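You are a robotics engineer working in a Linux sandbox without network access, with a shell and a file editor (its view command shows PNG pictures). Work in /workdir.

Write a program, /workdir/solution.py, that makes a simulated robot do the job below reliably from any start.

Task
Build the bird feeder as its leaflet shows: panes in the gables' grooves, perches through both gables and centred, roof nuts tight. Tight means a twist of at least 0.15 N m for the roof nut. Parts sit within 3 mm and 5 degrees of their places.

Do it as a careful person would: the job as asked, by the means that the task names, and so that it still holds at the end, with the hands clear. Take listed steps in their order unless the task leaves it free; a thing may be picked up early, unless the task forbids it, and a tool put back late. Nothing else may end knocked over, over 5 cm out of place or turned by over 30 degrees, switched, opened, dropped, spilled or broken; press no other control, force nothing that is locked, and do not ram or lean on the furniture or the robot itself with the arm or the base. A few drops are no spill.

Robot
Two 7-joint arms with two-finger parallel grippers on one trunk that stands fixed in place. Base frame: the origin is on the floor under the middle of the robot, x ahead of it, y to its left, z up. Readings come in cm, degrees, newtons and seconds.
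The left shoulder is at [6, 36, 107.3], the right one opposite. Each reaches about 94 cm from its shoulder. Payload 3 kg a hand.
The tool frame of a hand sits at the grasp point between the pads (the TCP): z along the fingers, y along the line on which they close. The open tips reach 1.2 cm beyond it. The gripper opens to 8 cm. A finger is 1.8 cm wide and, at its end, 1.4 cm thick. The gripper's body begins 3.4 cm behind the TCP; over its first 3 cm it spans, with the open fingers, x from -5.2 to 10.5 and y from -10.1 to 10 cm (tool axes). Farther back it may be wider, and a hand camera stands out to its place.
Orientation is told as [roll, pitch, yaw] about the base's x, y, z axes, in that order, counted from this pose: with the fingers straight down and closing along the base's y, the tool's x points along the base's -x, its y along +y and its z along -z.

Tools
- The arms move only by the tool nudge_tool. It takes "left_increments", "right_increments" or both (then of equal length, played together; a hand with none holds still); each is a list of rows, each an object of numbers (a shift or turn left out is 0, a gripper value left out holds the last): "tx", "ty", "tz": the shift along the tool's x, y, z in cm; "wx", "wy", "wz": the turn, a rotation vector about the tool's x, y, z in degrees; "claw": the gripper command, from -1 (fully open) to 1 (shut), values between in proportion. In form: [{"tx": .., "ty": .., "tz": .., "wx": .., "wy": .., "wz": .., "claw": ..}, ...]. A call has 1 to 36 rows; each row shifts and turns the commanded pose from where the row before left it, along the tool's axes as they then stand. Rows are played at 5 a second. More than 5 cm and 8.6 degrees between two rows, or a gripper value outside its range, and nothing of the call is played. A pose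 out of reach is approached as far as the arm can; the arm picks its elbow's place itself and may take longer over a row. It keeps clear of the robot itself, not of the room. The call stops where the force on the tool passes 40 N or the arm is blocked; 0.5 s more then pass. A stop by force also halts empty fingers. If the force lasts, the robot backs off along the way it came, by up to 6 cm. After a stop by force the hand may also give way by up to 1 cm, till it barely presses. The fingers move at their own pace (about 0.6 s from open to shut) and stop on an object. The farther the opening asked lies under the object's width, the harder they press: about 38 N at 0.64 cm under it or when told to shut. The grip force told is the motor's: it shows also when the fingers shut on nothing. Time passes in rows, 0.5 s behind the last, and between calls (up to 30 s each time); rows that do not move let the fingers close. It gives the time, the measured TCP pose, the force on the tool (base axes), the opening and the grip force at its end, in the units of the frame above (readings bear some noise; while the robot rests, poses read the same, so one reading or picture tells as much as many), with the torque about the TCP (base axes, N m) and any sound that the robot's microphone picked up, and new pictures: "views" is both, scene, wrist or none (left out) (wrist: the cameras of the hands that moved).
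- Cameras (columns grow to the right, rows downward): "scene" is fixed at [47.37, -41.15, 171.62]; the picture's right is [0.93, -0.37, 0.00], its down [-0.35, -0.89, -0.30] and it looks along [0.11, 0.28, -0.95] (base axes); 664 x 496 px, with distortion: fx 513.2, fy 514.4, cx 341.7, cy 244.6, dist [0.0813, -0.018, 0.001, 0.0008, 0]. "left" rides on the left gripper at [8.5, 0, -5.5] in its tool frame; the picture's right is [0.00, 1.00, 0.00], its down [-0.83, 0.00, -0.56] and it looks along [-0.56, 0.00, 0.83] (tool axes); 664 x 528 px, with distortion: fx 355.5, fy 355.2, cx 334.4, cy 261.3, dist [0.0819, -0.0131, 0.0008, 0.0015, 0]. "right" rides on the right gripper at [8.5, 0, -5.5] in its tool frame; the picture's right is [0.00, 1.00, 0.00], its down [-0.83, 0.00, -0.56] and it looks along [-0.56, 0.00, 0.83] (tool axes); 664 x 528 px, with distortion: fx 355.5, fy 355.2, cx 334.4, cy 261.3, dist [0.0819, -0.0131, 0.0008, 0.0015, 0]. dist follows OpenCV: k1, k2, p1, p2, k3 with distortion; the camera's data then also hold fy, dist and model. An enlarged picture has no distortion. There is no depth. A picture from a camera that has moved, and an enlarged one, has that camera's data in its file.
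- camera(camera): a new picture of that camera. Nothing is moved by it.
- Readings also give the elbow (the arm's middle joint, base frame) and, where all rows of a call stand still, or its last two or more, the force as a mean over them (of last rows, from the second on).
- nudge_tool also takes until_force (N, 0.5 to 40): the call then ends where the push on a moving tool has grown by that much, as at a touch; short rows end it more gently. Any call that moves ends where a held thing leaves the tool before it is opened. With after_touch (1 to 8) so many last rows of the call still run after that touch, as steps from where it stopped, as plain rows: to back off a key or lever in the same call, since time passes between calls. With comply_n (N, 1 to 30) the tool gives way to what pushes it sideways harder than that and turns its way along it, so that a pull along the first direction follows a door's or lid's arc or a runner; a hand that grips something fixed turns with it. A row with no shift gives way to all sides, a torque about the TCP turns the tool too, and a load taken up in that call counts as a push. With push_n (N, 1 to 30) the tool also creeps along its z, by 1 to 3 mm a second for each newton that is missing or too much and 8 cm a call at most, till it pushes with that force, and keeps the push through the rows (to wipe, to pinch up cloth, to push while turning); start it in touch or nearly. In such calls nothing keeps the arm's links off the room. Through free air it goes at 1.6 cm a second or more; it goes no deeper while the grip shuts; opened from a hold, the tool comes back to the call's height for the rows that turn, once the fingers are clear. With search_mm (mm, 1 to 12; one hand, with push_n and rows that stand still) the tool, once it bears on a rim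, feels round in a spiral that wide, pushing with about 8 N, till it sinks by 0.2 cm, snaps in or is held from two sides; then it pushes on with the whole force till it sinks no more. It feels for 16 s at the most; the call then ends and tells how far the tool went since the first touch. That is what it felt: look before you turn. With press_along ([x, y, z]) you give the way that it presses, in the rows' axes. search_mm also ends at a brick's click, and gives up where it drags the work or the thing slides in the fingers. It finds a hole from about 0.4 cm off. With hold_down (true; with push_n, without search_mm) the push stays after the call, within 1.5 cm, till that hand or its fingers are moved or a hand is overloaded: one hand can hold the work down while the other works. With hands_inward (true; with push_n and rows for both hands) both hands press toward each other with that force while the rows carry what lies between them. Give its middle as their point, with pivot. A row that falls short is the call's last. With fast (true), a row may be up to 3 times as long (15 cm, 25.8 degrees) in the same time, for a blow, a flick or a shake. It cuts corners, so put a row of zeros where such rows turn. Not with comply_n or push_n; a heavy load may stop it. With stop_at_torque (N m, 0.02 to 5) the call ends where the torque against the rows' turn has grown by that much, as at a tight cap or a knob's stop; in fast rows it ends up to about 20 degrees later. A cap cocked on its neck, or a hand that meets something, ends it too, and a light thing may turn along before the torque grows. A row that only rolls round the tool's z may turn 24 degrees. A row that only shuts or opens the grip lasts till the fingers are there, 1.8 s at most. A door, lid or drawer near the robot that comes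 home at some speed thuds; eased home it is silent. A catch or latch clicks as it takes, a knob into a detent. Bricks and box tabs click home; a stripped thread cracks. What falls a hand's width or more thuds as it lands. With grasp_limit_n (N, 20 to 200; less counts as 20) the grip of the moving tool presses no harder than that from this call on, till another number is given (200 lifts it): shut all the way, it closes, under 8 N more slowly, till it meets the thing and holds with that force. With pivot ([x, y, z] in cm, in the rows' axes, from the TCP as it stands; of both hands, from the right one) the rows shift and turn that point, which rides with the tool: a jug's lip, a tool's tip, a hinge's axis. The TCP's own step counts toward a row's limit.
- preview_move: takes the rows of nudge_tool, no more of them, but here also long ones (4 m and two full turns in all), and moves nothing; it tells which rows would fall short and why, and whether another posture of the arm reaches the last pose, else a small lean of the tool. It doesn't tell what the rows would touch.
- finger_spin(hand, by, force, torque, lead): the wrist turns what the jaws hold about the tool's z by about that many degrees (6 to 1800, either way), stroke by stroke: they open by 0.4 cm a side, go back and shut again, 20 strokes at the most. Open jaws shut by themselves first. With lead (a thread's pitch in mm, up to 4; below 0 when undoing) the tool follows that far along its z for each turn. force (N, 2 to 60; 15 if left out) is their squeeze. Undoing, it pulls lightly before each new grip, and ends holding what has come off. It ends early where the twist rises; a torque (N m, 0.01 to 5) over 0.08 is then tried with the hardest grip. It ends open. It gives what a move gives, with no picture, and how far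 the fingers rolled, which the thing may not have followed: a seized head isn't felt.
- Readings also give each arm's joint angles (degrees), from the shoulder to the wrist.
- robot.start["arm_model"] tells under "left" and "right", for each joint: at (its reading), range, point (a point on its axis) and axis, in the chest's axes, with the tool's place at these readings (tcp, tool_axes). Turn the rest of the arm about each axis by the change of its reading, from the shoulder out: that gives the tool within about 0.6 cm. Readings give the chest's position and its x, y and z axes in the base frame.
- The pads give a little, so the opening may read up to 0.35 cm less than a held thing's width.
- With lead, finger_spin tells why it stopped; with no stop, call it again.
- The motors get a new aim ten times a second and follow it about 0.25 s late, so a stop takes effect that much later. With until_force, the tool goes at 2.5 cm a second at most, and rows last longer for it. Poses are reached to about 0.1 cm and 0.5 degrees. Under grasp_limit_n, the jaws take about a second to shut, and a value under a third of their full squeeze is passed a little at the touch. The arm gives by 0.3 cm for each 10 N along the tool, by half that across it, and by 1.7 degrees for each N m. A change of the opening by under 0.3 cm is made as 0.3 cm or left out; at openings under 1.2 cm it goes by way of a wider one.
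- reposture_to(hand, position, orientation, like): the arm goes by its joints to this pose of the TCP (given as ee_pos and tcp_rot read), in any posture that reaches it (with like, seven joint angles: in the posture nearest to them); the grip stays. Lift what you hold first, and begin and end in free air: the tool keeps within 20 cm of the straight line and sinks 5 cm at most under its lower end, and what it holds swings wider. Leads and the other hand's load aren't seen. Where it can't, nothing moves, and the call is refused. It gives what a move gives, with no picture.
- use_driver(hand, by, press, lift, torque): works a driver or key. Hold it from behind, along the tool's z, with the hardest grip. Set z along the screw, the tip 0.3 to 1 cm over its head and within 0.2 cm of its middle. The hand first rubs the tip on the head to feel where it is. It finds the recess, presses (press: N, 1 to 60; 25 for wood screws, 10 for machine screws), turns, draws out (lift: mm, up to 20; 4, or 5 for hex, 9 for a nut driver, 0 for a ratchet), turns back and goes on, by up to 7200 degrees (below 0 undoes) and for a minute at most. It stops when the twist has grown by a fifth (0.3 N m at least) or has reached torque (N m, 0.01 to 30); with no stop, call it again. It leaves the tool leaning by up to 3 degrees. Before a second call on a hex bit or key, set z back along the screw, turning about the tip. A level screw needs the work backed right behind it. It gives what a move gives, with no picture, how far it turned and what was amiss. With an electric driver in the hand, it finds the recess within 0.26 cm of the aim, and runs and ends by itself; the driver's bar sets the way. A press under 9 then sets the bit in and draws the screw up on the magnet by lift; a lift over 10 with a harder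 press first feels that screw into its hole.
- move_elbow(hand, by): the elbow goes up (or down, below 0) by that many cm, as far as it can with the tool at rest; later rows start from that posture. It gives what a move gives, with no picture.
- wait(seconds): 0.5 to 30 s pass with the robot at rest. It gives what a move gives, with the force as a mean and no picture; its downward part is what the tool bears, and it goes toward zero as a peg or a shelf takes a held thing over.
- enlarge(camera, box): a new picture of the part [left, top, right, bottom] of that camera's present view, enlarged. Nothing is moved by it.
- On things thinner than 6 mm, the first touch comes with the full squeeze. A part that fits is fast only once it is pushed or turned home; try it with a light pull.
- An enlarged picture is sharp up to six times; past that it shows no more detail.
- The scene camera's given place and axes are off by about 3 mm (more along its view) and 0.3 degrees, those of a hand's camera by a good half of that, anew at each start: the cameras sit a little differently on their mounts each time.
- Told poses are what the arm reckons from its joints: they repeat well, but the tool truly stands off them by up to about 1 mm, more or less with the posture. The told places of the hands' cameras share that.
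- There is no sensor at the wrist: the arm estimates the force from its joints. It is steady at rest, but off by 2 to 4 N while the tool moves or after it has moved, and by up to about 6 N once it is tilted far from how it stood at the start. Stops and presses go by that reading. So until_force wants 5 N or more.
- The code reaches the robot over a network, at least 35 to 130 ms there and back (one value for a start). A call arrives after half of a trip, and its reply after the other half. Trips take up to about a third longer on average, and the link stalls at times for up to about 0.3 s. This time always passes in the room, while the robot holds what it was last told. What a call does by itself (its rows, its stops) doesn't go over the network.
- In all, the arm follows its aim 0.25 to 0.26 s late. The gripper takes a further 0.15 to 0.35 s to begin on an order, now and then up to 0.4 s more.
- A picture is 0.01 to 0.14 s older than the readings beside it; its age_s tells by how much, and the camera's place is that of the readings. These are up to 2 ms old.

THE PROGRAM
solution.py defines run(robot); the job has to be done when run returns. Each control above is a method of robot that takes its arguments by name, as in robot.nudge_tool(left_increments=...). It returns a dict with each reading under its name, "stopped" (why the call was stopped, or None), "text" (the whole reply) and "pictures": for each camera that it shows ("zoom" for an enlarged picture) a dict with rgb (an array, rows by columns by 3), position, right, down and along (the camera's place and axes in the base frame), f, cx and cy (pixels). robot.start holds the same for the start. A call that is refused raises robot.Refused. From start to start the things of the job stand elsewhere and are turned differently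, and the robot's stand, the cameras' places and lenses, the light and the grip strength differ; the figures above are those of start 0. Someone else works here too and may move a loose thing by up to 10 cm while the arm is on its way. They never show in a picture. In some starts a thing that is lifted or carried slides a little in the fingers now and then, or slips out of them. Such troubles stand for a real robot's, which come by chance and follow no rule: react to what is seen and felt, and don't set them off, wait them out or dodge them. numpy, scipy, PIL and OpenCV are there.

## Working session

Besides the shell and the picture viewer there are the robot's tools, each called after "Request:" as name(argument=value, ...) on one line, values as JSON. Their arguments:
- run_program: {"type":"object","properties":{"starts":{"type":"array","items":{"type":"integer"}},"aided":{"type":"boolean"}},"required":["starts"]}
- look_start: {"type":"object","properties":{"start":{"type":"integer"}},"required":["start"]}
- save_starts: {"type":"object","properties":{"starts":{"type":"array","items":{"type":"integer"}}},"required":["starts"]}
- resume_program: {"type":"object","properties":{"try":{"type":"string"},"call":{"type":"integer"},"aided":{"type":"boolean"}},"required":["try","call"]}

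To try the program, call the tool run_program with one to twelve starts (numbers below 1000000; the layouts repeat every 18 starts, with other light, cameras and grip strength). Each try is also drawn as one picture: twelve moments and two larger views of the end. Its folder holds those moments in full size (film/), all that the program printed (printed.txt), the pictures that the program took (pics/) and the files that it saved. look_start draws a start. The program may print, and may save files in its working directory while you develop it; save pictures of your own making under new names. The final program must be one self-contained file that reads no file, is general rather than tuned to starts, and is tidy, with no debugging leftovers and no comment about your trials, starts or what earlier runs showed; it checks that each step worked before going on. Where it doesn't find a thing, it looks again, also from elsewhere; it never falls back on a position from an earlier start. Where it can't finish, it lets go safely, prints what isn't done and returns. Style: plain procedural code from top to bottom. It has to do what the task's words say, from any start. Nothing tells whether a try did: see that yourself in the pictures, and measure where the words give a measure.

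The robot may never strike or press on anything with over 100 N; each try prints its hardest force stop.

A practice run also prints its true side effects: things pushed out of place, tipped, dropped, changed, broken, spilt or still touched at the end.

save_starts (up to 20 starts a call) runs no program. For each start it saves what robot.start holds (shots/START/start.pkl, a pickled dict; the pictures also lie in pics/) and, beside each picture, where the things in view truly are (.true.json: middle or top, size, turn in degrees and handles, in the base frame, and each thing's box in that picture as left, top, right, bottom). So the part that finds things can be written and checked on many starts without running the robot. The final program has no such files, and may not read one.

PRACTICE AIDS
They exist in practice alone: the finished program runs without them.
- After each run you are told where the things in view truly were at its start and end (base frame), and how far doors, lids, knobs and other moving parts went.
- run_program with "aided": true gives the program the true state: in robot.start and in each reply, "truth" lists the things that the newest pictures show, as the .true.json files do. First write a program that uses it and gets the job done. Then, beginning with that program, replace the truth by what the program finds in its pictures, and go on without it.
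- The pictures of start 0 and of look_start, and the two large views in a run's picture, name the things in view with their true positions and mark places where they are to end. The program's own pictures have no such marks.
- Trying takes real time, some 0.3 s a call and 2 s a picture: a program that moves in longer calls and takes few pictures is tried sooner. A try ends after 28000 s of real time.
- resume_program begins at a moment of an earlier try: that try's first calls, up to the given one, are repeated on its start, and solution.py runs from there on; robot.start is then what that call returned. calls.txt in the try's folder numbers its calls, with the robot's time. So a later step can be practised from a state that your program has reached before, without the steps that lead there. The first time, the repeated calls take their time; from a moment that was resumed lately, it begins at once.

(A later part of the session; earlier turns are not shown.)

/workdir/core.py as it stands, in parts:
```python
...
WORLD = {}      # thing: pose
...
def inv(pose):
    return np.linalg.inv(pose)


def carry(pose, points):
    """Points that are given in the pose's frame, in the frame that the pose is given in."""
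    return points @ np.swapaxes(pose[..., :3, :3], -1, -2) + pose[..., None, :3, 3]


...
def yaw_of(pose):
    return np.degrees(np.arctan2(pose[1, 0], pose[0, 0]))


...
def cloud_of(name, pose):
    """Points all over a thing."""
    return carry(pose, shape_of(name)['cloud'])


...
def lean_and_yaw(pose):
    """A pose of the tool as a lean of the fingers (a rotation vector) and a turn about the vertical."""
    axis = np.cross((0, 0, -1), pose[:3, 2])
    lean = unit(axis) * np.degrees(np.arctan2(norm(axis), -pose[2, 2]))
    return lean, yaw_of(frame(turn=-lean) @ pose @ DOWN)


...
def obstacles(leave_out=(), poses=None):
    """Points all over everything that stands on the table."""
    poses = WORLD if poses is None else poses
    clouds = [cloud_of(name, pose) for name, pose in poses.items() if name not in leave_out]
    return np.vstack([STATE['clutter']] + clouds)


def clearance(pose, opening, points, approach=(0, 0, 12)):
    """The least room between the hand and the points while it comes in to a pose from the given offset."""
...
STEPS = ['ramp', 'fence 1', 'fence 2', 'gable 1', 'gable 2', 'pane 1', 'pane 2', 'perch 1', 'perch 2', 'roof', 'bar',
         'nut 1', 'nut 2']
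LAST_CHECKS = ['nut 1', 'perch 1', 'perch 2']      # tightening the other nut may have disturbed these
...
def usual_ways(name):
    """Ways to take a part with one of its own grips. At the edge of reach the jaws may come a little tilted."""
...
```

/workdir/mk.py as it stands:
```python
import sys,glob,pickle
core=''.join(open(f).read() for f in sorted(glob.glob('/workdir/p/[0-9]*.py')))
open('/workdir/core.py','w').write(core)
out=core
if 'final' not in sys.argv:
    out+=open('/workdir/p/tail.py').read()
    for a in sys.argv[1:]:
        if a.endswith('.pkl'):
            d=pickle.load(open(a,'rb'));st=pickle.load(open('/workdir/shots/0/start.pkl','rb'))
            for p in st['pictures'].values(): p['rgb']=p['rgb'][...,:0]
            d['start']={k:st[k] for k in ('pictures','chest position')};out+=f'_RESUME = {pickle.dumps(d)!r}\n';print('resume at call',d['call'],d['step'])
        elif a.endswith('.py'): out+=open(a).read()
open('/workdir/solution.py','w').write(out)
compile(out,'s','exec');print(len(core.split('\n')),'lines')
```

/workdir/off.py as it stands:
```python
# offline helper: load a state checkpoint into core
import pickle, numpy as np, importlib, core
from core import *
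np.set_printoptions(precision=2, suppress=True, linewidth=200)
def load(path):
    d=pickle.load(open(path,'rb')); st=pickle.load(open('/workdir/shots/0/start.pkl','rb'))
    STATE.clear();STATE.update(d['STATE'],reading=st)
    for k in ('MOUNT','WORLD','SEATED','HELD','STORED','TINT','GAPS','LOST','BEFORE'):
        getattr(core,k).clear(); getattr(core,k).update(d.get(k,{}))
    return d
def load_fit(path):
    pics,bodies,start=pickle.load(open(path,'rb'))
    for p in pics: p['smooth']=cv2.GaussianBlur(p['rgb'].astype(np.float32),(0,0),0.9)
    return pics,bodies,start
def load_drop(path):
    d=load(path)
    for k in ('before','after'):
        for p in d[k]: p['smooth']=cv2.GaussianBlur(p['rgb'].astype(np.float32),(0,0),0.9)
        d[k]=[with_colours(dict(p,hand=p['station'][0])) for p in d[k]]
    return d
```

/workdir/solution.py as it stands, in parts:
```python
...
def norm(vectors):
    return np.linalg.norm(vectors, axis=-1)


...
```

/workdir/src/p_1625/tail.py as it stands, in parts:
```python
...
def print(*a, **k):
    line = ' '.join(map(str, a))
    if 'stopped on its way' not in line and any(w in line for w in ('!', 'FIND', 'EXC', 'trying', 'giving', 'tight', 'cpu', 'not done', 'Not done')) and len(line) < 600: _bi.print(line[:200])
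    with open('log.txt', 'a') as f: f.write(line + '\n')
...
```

```bash
cd /workdir && cmp solution.py runs/062_start174/solution.py && echo same && cat > t47.py <<'EOF'
import numpy as np
# floor, gable, fence, pane, perch, gable, fence, pane, perch, ramp, roof, bar, nut, nut : x y z yaw (true end states of run 062)
D={
163:"58.1 -14.2 82.3 155;64.2 -17.0 80.8 -25;56.1 -18.4 76.4 155;57.0 -16.5 81.9 155;55.3 -19.9 77.7 155;51.9 -11.3 80.8 155;60.0 -10.0 76.4 155;59.2 -11.8 81.9 155;60.8 -8.4 77.7 -25;58.1 -14.2 77.0 -25;58.1 -14.1 86.1 -25;58.1 -14.2 90.8 -25;62.0 -16.1 90.5 0;54.1 -12.3 90.5 0",
164:"58.1 -10.6 82.3 154;64.3 -13.5 80.8 -26;56.2 -14.7 76.4 154;57.0 -12.9 81.9 154;60.8 -4.8 77.7 -26;52.0 -7.6 80.8 154;60.1 -6.4 76.4 154;59.3 -8.3 81.9 154;55.5 -16.5 77.7 -26;58.2 -10.6 77.0 154;58.1 -10.6 86.1 -26;58.1 -10.6 90.8 -26;54.2 -8.7 90.5 0;62.1 -12.5 90.5 0",
165:"58.4 -13.5 82.3 151;64.4 -16.8 80.8 -29;56.2 -17.5 76.4 151;57.2 -15.8 81.9 151;61.7 -7.9 77.7 -29;52.5 -10.2 80.8 151;60.7 -9.5 76.4 151;59.7 -11.3 81.9 151;55.3 -19.1 77.7 151;58.5 -13.5 77.0 -29;58.5 -13.5 86.1 -29;58.4 -13.5 90.8 151;54.6 -11.3 90.5 0;62.3 -15.6 90.5 0",
166:"63.5 -8.6 82.3 141;68.8 -12.9 80.8 -40;60.6 -12.2 76.4 141;61.9 -10.6 81.9 141;59.5 -13.5 77.7 141;58.3 -4.3 80.8 140;66.4 -5.1 76.4 141;65.2 -6.6 81.9 141;67.6 -3.7 77.7 -39;63.5 -8.6 77.0 -40;63.6 -8.6 86.1 -39;63.5 -8.6 90.8 141;60.1 -5.8 90.5 0;66.9 -11.4 90.5 0",
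167:"63.2 -7.9 82.3 -29;69.1 -11.2 80.8 -29;61.0 -11.9 76.4 151;61.9 -10.2 81.9 151;60.0 -13.5 77.7 150;57.3 -4.6 80.8 151;65.4 -3.8 76.4 151;64.5 -5.6 81.9 151;66.4 -2.3 77.7 -30;63.2 -7.9 77.0 -29;63.2 -7.9 86.1 -29;63.2 -7.9 90.8 -29;59.4 -5.7 90.5 0;67.1 -10.0 90.5 0",
168:"58.2 -14.4 82.3 -22;64.4 -17.0 80.8 -22;59.9 -10.1 76.4 158;57.2 -16.8 81.9 158;60.6 -8.5 77.7 -23;51.9 -11.8 80.8 158;56.4 -18.6 76.4 157;59.1 -11.9 81.9 158;55.8 -20.4 77.7 158;58.2 -14.3 77.0 -23;58.2 -14.3 86.1 -22;58.2 -14.4 90.8 -22;62.2 -16.0 90.5 0;54.1 -12.7 90.5 0",
169:"58.6 -12.5 82.3 -38;63.9 -16.7 80.8 -39;55.8 -16.1 76.4 142;57.0 -14.5 81.9 142;62.7 -7.5 77.7 -39;53.3 -8.3 80.8 142;61.4 -8.9 76.4 142;60.2 -10.5 81.9 142;54.6 -17.5 77.7 -39;58.6 -12.5 77.0 -38;58.6 -12.5 86.1 -38;58.6 -12.5 90.8 -38;62.1 -15.2 90.5 0;55.1 -9.8 90.5 0",
170:"58.8 -12.2 82.3 136;63.7 -16.9 80.8 -44;55.6 -15.6 76.4 136;57.0 -14.1 81.9 136;63.3 -7.6 77.7 -44;53.9 -7.5 80.8 136;61.9 -8.9 76.4 136;60.6 -10.4 81.9 136;54.4 -17.0 77.7 -44;58.7 -12.3 77.0 -44;58.8 -12.2 86.1 -44;58.8 -12.3 90.8 -44;61.9 -15.3 90.5 0;55.6 -9.2 90.5 0",
171:"58.4 -13.3 82.3 -6;65.1 -14.0 80.8 -7;57.9 -17.8 76.4 174;58.1 -15.8 81.9 174;57.7 -19.7 77.7 -6;51.7 -12.6 80.8 174;58.9 -8.7 76.4 174;58.7 -10.7 81.9 174;59.1 -6.9 77.7 -6;58.4 -13.3 77.0 -7;58.4 -13.2 86.1 -6;58.5 -13.3 90.8 174;54.0 -12.8 90.5 0;62.8 -13.8 90.5 0",
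172:"58.9 -3.2 82.3 -36;64.4 -7.1 80.8 -36;61.6 0.6 76.4 144;57.4 -5.2 81.9 145;55.2 -8.4 77.7 -36;53.4 0.8 80.8 144;56.2 -6.9 76.4 144;60.4 -1.0 81.9 145;62.6 2.0 77.7 -35;58.9 -3.1 77.0 144;58.9 -3.2 86.1 -35;58.9 -3.2 90.8 -35;62.4 -5.7 90.5 0;55.3 -0.6 90.5 0",
173:"63.3 -15.8 82.3 156;69.5 -18.5 80.8 -24;65.2 -11.6 76.4 156;62.3 -18.2 81.9 156;66.0 -9.9 77.7 -24;57.1 -13.0 80.8 156;61.5 -20.0 76.4 156;64.4 -13.4 81.9 156;60.8 -21.6 77.7 -24;63.3 -15.9 77.0 -24;63.3 -15.7 86.1 -23;63.3 -15.8 90.8 157;67.3 -17.5 90.5 0;59.3 -14.0 90.5 0",
174:"58.1 -14.6 82.3 -18;64.5 -16.7 80.8 -18;59.4 -10.2 76.4 163;57.3 -17.1 81.9 162;60.1 -8.6 77.7 -18;51.6 -12.5 80.8 162;56.7 -19.0 76.4 162;58.9 -12.2 81.9 162;56.2 -20.7 77.7 -18;58.1 -14.7 77.0 -18;58.1 -14.6 86.1 -17;58.1 -14.6 90.8 -17;53.9 -13.3 90.5 0;62.3 -15.9 90.5 0"}
N='gable fence pane perch gable fence pane perch ramp roof bar nut nut'.split()
W={'gable':(6.8,0,80.8),'fence':(0,4.6,76.4),'pane':(0,2.6,81.9),'perch':(0,6.4,77.7),'ramp':(0,0,77),'roof':(0,0,86.1),'bar':(0,0,90.8),'nut':(4.4,0,90.5)}
for s,t in D.items():
    a=np.array([[float(v) for v in r.split()] for r in t.split(';')]); f=a[0]; c,si=np.cos(np.radians(f[3])),np.sin(np.radians(f[3]))
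    e=[];ang=[]
    for n,r in zip(N,a[1:]):
        d=r[:2]-f[:2]; l=np.array([abs(c*d[0]+si*d[1]),abs(-si*d[0]+c*d[1]),r[2]]); e.append(10*np.linalg.norm(l-W[n]))
        if n!='nut': ang.append(abs((r[3]-f[3]+90)%180-90))
    print(s,'worst %.1f mm (%s), perches %.1f %.1f mm, worst turn %d deg'%(max(e),N[int(np.argmax(e))],e[3],e[7],max(ang)))
EOF
python t47.py; python - <<'EOF'
import cv2, numpy as np, glob
ims=[]
for s in range(163,175):
    im=cv2.imread(sorted(glob.glob(f'/workdir/runs/062_start{s}/film/*.png'))[-1])[:,52:588]
    im=cv2.resize(im,(480,358)); cv2.putText(im,str(s),(5,28),0,1,(0,255,255),2); ims.append(im)
cv2.imwrite('/workdir/v.jpg',np.vstack([np.hstack(ims[i:i+4]) for i in (0,4,8)]))
EOF
```

```text
same
163 worst 1.4 mm (perch), perches 1.4 0.0 mm, worst turn 0 deg
164 worst 2.5 mm (perch), perches 1.2 2.5 mm, worst turn 0 deg
165 worst 2.0 mm (perch), perches 2.0 0.0 mm, worst turn 0 deg
166 worst 1.0 mm (perch), perches 0.8 1.0 mm, worst turn 1 deg
167 worst 1.0 mm (perch), perches 1.0 1.0 mm, worst turn 1 deg
168 worst 1.2 mm (gable), perches 0.3 0.7 mm, worst turn 1 deg
169 worst 1.7 mm (perch), perches 1.7 0.7 mm, worst turn 1 deg
170 worst 2.0 mm (perch), perches 0.5 2.0 mm, worst turn 0 deg
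171 worst 1.0 mm (roof), perches 0.5 0.5 mm, worst turn 1 deg
172 worst 1.1 mm (pane), perches 0.7 0.7 mm, worst turn 1 deg
173 worst 1.1 mm (perch), perches 1.1 1.1 mm, worst turn 1 deg
174 worst 1.2 mm (fence), perches 0.9 0.8 mm, worst turn 1 deg
```

View /workdir/v.jpg

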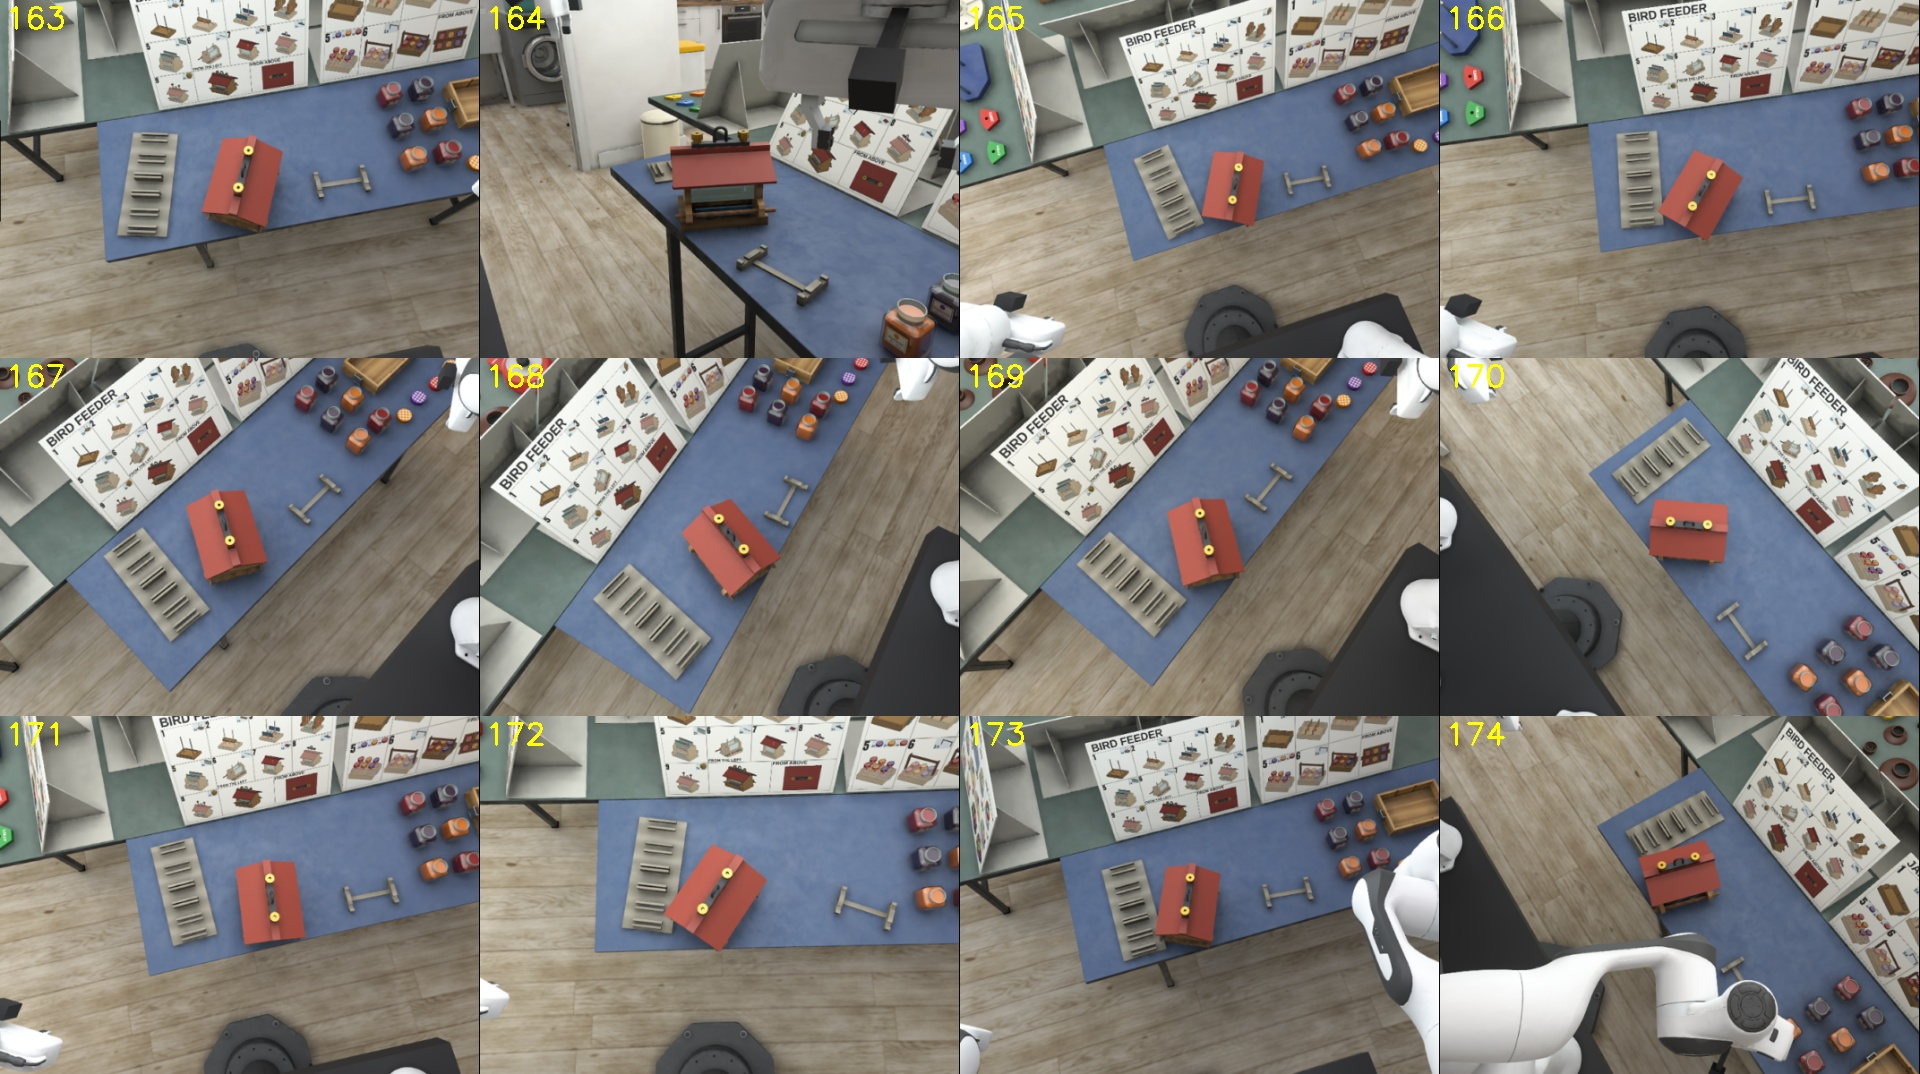

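```bash
cd /workdir && cp solution.py src/final_1634.py && for s in 164 170 171 174; do echo == $s; cat runs/062_start$s/printed.txt; ls runs/062_start$s/pics | wc -l; done; ls runs/062_start170/pics | head -30; sed -n 1,100p runs/062_start170/calls.txt | awk '{printf "%s:%s:%s ", $1,$2,substr($4,1,3)}'; cat runs/062_start170/pics/$(ls runs/062_start170/pics | grep json | head -1)
```

```text
== 164
the nut is not where it was; trying again
the right hand was stopped on its way; trying again
the right hand was stopped on its way; trying again
the bar is not in the hand; trying again
The feeder is built.
448
== 170
the hand met something on its way to the ramp; trying again
the hand met something on its way to the ramp; trying again
the hand met something on its way to the ramp; trying again
the hand met something on its way to the ramp; trying again
The feeder is built.
424
== 171
the left hand was stopped on its way; trying again
the right hand was stopped on its way; trying again
the nut does not stand where it was put; trying again
The feeder is built.
438
== 174
the right hand was stopped on its way; trying again
the nut does not stand where it was put; trying again
the nut does not stand where it was put; trying again
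the nut is not where it was; trying again
the nut does not stand where it was put; trying again
the perch is 2 mm and 0 degrees off its place; trying again
The feeder is built.
456
000_left.json
000_left.png
000_right.json
000_right.png
000_scene.json
000_scene.png
004_zoom.json
004_zoom.png
006_zoom.json
006_zoom.png
010_zoom.json
010_zoom.png
024_zoom.json
024_zoom.png
026_zoom.json
026_zoom.png
038_zoom.json
038_zoom.png
042_zoom.json
042_zoom.png
045_zoom.json
045_zoom.png
049_zoom.json
049_zoom.png
052_zoom.json
052_zoom.png
054_zoom.json
054_zoom.png
057_zoom.json
057_zoom.png
1:3.2:nud 2:5.4:nud 3:5.5:enl 4:8.3:nud 5:8.3:enl 6:41.5:nud 7:44.9:nud 8:45.0:enl 9:46.9:nud 10:49.4:nud 11:51.0:nud 12:52.1:nud 13:54.5:nud 14:58.7:nud 15:61.9:nud 16:63.0:nud 17:65.0:nud 18:65.1:enl 19:69.0:nud 20:69.0:enl 21:71.2:nud 22:73.9:nud 23:75.2:nud 24:77.6:nud 25:82.5:nud 26:85.7:nud 27:86.7:nud 28:88.6:nud 29:88.7:enl 30:92.9:nud 31:96.1:nud 32:96.2:enl 33:99.0:nud 34:99.0:enl 35:106.3:nud 36:109.3:nud 37:109.4:enl 38:113.6:nud 39:113.6:enl 40:117.8:nud 41:117.9:enl 42:122.1:nud 43:122.1:enl 44:131.7:nud 45:135.9:nud 46:135.9:enl 47:140.2:nud 48:140.2:enl 49:144.4:nud 50:144.5:enl 51:148.7:nud 52:148.8:enl 53:157.9:nud 54:161.1:nud 55:163.6:rep 56:163.6:enl 57:166.4:nud 58:168.8:rep 59:168.9:enl 60:175.9:nud 61:180.1:nud 62:180.2:enl 63:182.1:nud 64:184.9:nud 65:186.8:nud 66:188.0:nud 67:191.2:nud 68:191.2:enl 69:195.5:nud 70:195.5:enl 71:203.0:nud 72:207.2:nud 73:207.3:enl 74:209.1:nud 75:211.9:nud 76:213.8:nud 77:214.8:nud 78:218.0:nud 79:218.0:enl 80:222.3:nud 81:222.3:enl 82:229.9:nud 83:234.1:nud 84:234.2:enl 85:236.0:nud 86:239.0:nud 87:241.0:nud 88:242.2:nud 89:245.3:nud 90:245.4:enl 91:249.6:nud 92:249.7:enl 93:257.5:nud 94:261.7:nud 95:261.8:enl 96:263.6:nud 97:266.4:nud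 98:268.4:nud 99:269.6:nud 100:272.7:nud {"position": [54.7, 21.43, 109.58], "right": [0.0009, 1.0, 0.0015], "down": [0.8273, -0.0015, 0.5617], "along": [0.5617, 0.0007, -0.8273], "f": 355.5, "cx": 334.4, "cy": 261.3, "fy": 355.2, "dist": [0.0819, -0.0131, 0.0008, 0.0015, 0], "model": "radial", "age_s": 0.043}
```

```bash
cd /workdir && cat > xq.py <<'EOF'
STEPS[1:] = []
LAST_CHECKS[:] = []
EOF
python mk.py xq.py
```

```text
2247 lines
```

Request:
resume_program(try="062_start170", call=0)

```text
refused: call: 1 to 885 in that try
```

```bash
cd /workdir && cat > xq.py <<'EOF'
STEPS[1:] = []
LAST_CHECKS[:] = []
_run0 = run
def run(robot):
    lens = {'rgb': np.zeros((528, 664, 0)), 'f': 355.5, 'cx': 334.4, 'cy': 261.3}
    robot.start.setdefault('pictures', {}).update(left=lens, right=lens)
    robot.start.setdefault('chest position', [0, 0, 107.3])
    _run0(robot)
EOF
python mk.py xq.py
```

```text
2247 lines
```

Request:
resume_program(try="062_start170", call=1)

```text
start 170: the program ran to its end; ended at 1115 s after 320 calls; force stops 0; side effects: none; picture: runs/063_start170/film.png
truly, at the start (base frame, cm): feeder floor middle [72.9, -8.3, 82.3], turned 91.0 degrees; gable middle [73.5, 10.9, 80.6], turned 1.0 degrees; seed fence middle [54.8, 10.4, 76.2], turned -89.0 degrees; window pane middle [63.5, 10.7, 78.1], turned -89.0 degrees; perch middle [51.9, -40.4, 75.6], turned -93.0 degrees; gable middle [79.5, 11.1, 80.6], turned 1.0 degrees; seed fence middle [59.0, 10.5, 76.2], turned -89.0 degrees; window pane middle [68.1, 10.8, 78.1], turned -89.0 degrees; perch middle [56.1, -40.6, 75.6], turned -93.0 degrees; seed ramp middle [64.0, -37.0, 75.0], turned -90.0 degrees; roof middle [74.9, -39.2, 76.6], turned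 -89.0 degrees; hanger bar middle [55.7, -19.5, 76.0], turned 64.0 degrees; roof nut middle [62.8, -4.1, 74.9], turned -151.0 degrees; roof nut middle [78.1, -22.7, 74.9], turned 28.0 degrees; board rack middle [67.1, 10.8, 75.5], turned -89.0 degrees; dowel rest middle [54.0, -40.5, 74.8], turned -93.0 degrees
truly, at the end (base frame, cm): feeder floor middle [58.2, -13.3, 82.8], turned 180.0 degrees; gable middle [73.5, 10.9, 80.6], turned 1.0 degrees; seed fence middle [54.8, 10.4, 76.2], turned -89.0 degrees; window pane middle [63.5, 10.7, 78.1], turned -89.0 degrees; perch middle [51.9, -40.4, 75.6], turned -93.0 degrees; gable middle [79.5, 11.1, 80.6], turned 1.0 degrees; seed fence middle [59.0, 10.5, 76.2], turned -89.0 degrees; window pane middle [68.1, 10.8, 78.1], turned -89.0 degrees; perch middle [56.1, -40.6, 75.6], turned -93.0 degrees; seed ramp middle [64.0, -37.0, 75.0], turned -90.0 degrees; roof middle [74.9, -39.2, 76.6], turned -89.0 degrees; hanger bar middle [55.5, -21.3, 76.0], turned 63.0 degrees; roof nut middle [62.8, -4.1, 74.9], turned -151.0 degrees; roof nut middle [78.1, -22.7, 74.9], turned 28.0 degrees; apricot jam jar middle [58.5, -58.0, 77.3], turned -86.0 degrees; strawberry jam jar middle [58.5, -66.7, 77.3], turned -96.0 degrees
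the floor does not stand where it was put; trying again
[108s c30] FIND floor [ 58. -14.] -> (array([ 58.04, -13.79]), 180)
the floor does not stand where it was put; trying again
[197s c56] FIND floor [ 58. -14.] -> (array([ 58.21, -13.93]), 180)
the floor does not stand where it was put; trying again
[297s c85] FIND floor [ 58. -14.] -> (array([ 58.19, -14.01]), 180)
the floor does not stand where it was put; trying again
[396s c113] FIND floor [ 58. -14.] -> (array([ 58.07, -13.87]), -180)
the floor does not stand where it was put; trying again
[488s c140] FIND floor [ 58. -14.] -> (array([ 58.11, -14.02]), -180)
the floor does not stand where it was put; trying again
[584s c168] FIND floor [ 58. -14.] -> (array([ 58.  , -13.86]), 180)
the floor does not stand where it was put; trying again
[686s c196] FIND floor [ 58. -14.] -> (array([ 58.06, -14.06]), 179)
the floor does not stand where it was put; trying again
[776s c223] FIND floor [ 58. -14.] -> (array([ 58.08, -13.98]), 180)
the floor does not stand where it was put; trying again
[868s c250] FIND floor [ 58. -14.] -> (array([ 58.06, -13.88]), 180)
the floor does not stand where it was put; trying again
[961s c277] FIND floor [ 58. -14.] -> (array([ 58.11, -13.92]), 180)
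the floor does not stand where it was put; trying again
[1066s c306] FIND floor [ 58. -14.] -> (array([ 58.01, -14.08]), 180)
Not done: ramp
cpu 513 end [1116s c320]
```

```bash
cd /workdir && cat > xq.py <<'EOF'
_assemble = assemble
def assemble(steps): return _assemble(steps[:1])
_run0 = run
def run(robot):
    lens = {'rgb': np.zeros((528, 664, 0)), 'f': 355.5, 'cx': 334.4, 'cy': 261.3}
    robot.start.setdefault('pictures', {}).update(left=lens, right=lens)
    robot.start.setdefault('chest position', [0, 0, 107.3])
    _run0(robot)
EOF
python mk.py xq.py
```

```text
2247 lines
```

Request:
resume_program(try="062_start170", call=1)

```text
start 170: the program ran to its end; ended at 363 s after 133 calls; force stops 0; side effects: none; picture: runs/064_start170/film.png
truly, at the start (base frame, cm): feeder floor middle [72.9, -8.3, 82.3], turned 91.0 degrees; gable middle [73.5, 10.9, 80.6], turned 1.0 degrees; seed fence middle [54.8, 10.4, 76.2], turned -89.0 degrees; window pane middle [63.5, 10.7, 78.1], turned -89.0 degrees; perch middle [51.9, -40.4, 75.6], turned -93.0 degrees; gable middle [79.5, 11.1, 80.6], turned 1.0 degrees; seed fence middle [59.0, 10.5, 76.2], turned -89.0 degrees; window pane middle [68.1, 10.8, 78.1], turned -89.0 degrees; perch middle [56.1, -40.6, 75.6], turned -93.0 degrees; seed ramp middle [64.0, -37.0, 75.0], turned -90.0 degrees; roof middle [74.9, -39.2, 76.6], turned -89.0 degrees; hanger bar middle [55.7, -19.5, 76.0], turned 64.0 degrees; roof nut middle [62.8, -4.1, 74.9], turned -151.0 degrees; roof nut middle [78.1, -22.7, 74.9], turned 28.0 degrees; board rack middle [67.1, 10.8, 75.5], turned -89.0 degrees; dowel rest middle [54.0, -40.5, 74.8], turned -93.0 degrees
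truly, at the end (base frame, cm): feeder floor middle [58.1, -13.9, 82.3], turned 180.0 degrees; gable middle [73.5, 10.9, 80.6], turned 1.0 degrees; seed fence middle [54.8, 10.4, 76.2], turned -89.0 degrees; window pane middle [63.5, 10.7, 78.1], turned -89.0 degrees; perch middle [51.9, -40.4, 75.6], turned -93.0 degrees; gable middle [79.5, 11.1, 80.6], turned 1.0 degrees; seed fence middle [59.0, 10.5, 76.2], turned -89.0 degrees; window pane middle [68.1, 10.8, 78.1], turned -89.0 degrees; perch middle [56.1, -40.6, 75.6], turned -93.0 degrees; seed ramp middle [58.1, -13.9, 77.0], turned 0.0 degrees; roof middle [75.3, -39.2, 76.6], turned -89.0 degrees; hanger bar middle [59.0, -26.1, 76.0], turned 0.0 degrees; roof nut middle [62.8, -4.1, 74.9], turned -151.0 degrees; roof nut middle [78.1, -22.7, 74.9], turned 28.0 degrees; apricot jam jar middle [58.5, -58.0, 77.3], turned -86.0 degrees; strawberry jam jar middle [58.5, -66.7, 77.3], turned -96.0 degrees
[188s c63]   ! touch [63.97, -38.39, 75.99] F [-1.0, 0.7, 2.3] M [0.0, -0.05, 0.2] [array([ 0.04, -0.03, -0.58])]
the hand met something on its way to the ramp; trying again
[216s c74]   ! touch [64.12, -35.52, 76.04] F [-1.3, -0.8, 4.0] M [0.06, -0.22, 0.09] [array([-0.04,  0.14, -0.67])]
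the hand met something on its way to the ramp; trying again
[243s c85]   ! touch [64.05, -38.44, 75.94] F [-1.8, 0.9, 2.1] M [0.02, -0.13, 0.07] [array([ 0.08, -0.11, -0.52])]
the hand met something on its way to the ramp; trying again
[271s c96]   ! touch [64.06, -35.48, 75.93] F [-0.7, -0.8, 2.8] M [0.11, -0.13, 0.05] [array([ 0.  ,  0.08, -0.56])]
the hand met something on its way to the ramp; trying again
cpu 90 end [362s c133]
```

```bash
cd /workdir && grep -E "take ramp|took ramp" runs/064_start170/log.txt; cat > t48.py <<'EOF'
from off import *
load('runs/064_start170/state_ramp.pkl')
print(WORLD['ramp'][:3,3], WORLD['roof'][:3,3], yaw_of(WORLD['ramp']), yaw_of(WORLD['roof']))
roof=cloud_of('roof',WORLD['roof'])
for w in usual_ways('ramp')[:14]:
    p=WORLD['ramp']@w['take']; l=carry(inv(p),roof); l=l[(np.abs(l[:,0])<2.3)&(l[:,2]<-3.0)]
    k=np.argmin(np.abs(l[:,1])) if len(l) else None
    print(w['hand'], round(w['cost'],2), p[:3,3], np.round(lean_and_yaw(p)[0],1), round(lean_and_yaw(p)[1]), 'room', round(clearance(p,w['opening'],obstacles()),2), l[k] if len(l) else None)
EOF
python t48.py; grep -l "met something on its way to the ramp" runs/*/log.txt runs/*/printed.txt | cut -d/ -f2 | sort -u | tr '\n' ' '; grep -h "! touch" runs/05[0-8]*/log.txt | cut -c1-170 | head -20
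```

```text
[171s c58] take ramp right cost 5.8 grip [-1.45  0.    1.4 ] lean/yaw [-0. -0. -0.] 90.0 stretch/q7 [ 50.3 -92. ]
[199s c69] take ramp right cost 5.7 grip [-1.45  0.    1.4 ] lean/yaw [-0. -0. -0.] -90.0 stretch/q7 [50.2 90.8]
[226s c80] take ramp right cost 8.5 grip [-1.45  0.    1.4 ] lean/yaw [-0. -0. -0.] 90.0 stretch/q7 [ 50.3 -92. ]
[254s c91] take ramp right cost 8.4 grip [-1.45  0.    1.4 ] lean/yaw [-0. -0. -0.] -90.0 stretch/q7 [50.2 90.9]
[282s c102] take ramp right cost 11.1 grip [-1.45  0.    1.65] lean/yaw [-0. -0. -0.] 90.0 stretch/q7 [ 50.2 -92. ]
[307s c112]   took ramp gap 3.31 38.6
[ 63.8  -36.94  73.99] [ 74.81 -39.23  73.99] -90.1438231350406 90.97929175239835
right 3.46 [ 63.8  -38.39  75.39] [-0. -0. -0.] 90 room 0.13 [ -2.13 -10.06  -3.1 ]
right 4.46 [ 63.8  -38.39  75.64] [-0. -0. -0.] 90 room 0.13 [ -1.83 -10.07  -3.45]
062_start170 064_start170 [123s c33]   ! touch [53.86, -11.6, 75.39] F [2.1, 0.6, 4.4] M [-0.32, 0.1, 0.19] [array([-0.05, -0.03, -0.03])]
[1129s c434]   ! touch [61.81, -24.5, 77.56] F [-0.3, 1.5, 1.2] M [0.03, 0.03, 0.18] [array([-0.89, -0.05, -1.56])]
```

```bash
cd /workdir && cp src/final_1634.py solution.py && cmp solution.py runs/062_start174/solution.py && echo "solution.py = tested file" && python - <<'EOF'
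import cv2, numpy as np, glob, json, os
ims=[]
for s in range(163,175):
    got=[]
    for f in sorted(glob.glob(f'/workdir/runs/062_start{s}/pics/*_zoom.json'), key=lambda f:int(os.path.basename(f).split('_')[0])):
        d=json.load(open(f)); a=d['along']
        if abs(a[2]+0.866)<0.015 and abs(a[1])<0.06 and a[0]>0.45: got.append(f)
    print(s,[os.path.basename(f)[:4] for f in got])
    for f in got:
        im=cv2.resize(cv2.imread(f[:-4]+'png'),(332,264)); cv2.putText(im,f'{s} {os.path.basename(f).split("_")[0]}',(5,24),0,0.8,(0,255,255),2); ims.append(im)
while len(ims)%5: ims.append(ims[0]*0)
cv2.imwrite('/workdir/v.jpg',np.vstack([np.hstack(ims[i:i+5]) for i in range(0,len(ims),5)]))
EOF
```

```text
solution.py = tested file
163 []
164 ['132_', '385_', '519_', '577_']
165 ['109_']
166 []
167 ['254_']
168 ['147_']
169 []
170 []
171 ['212_', '562_', '588_']
172 []
173 []
174 ['534_', '559_', '587_', '601_', '631_']
```

View /workdir/v.jpg

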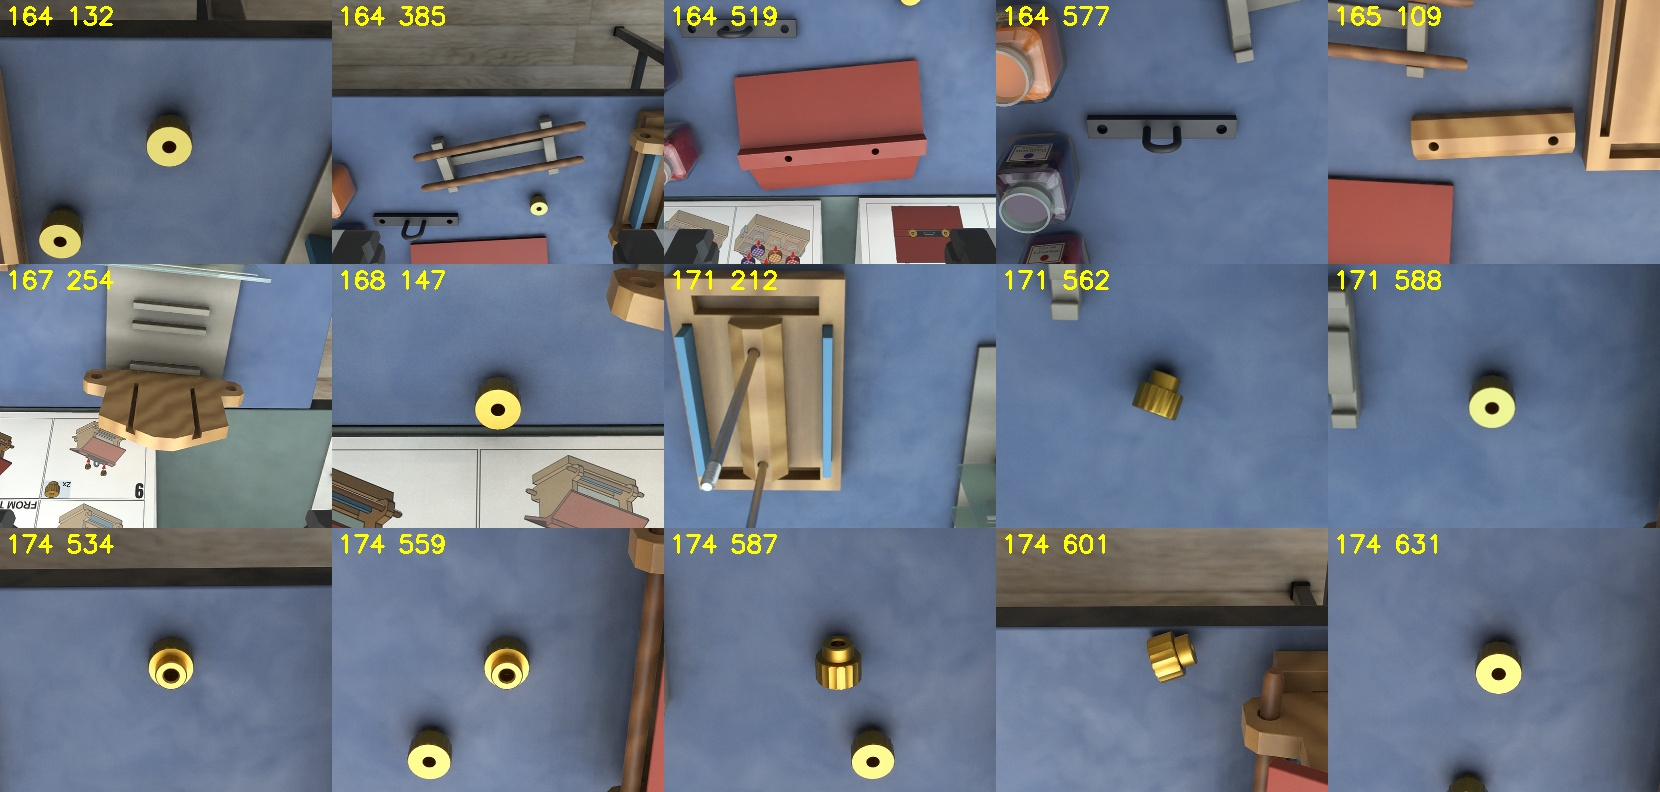

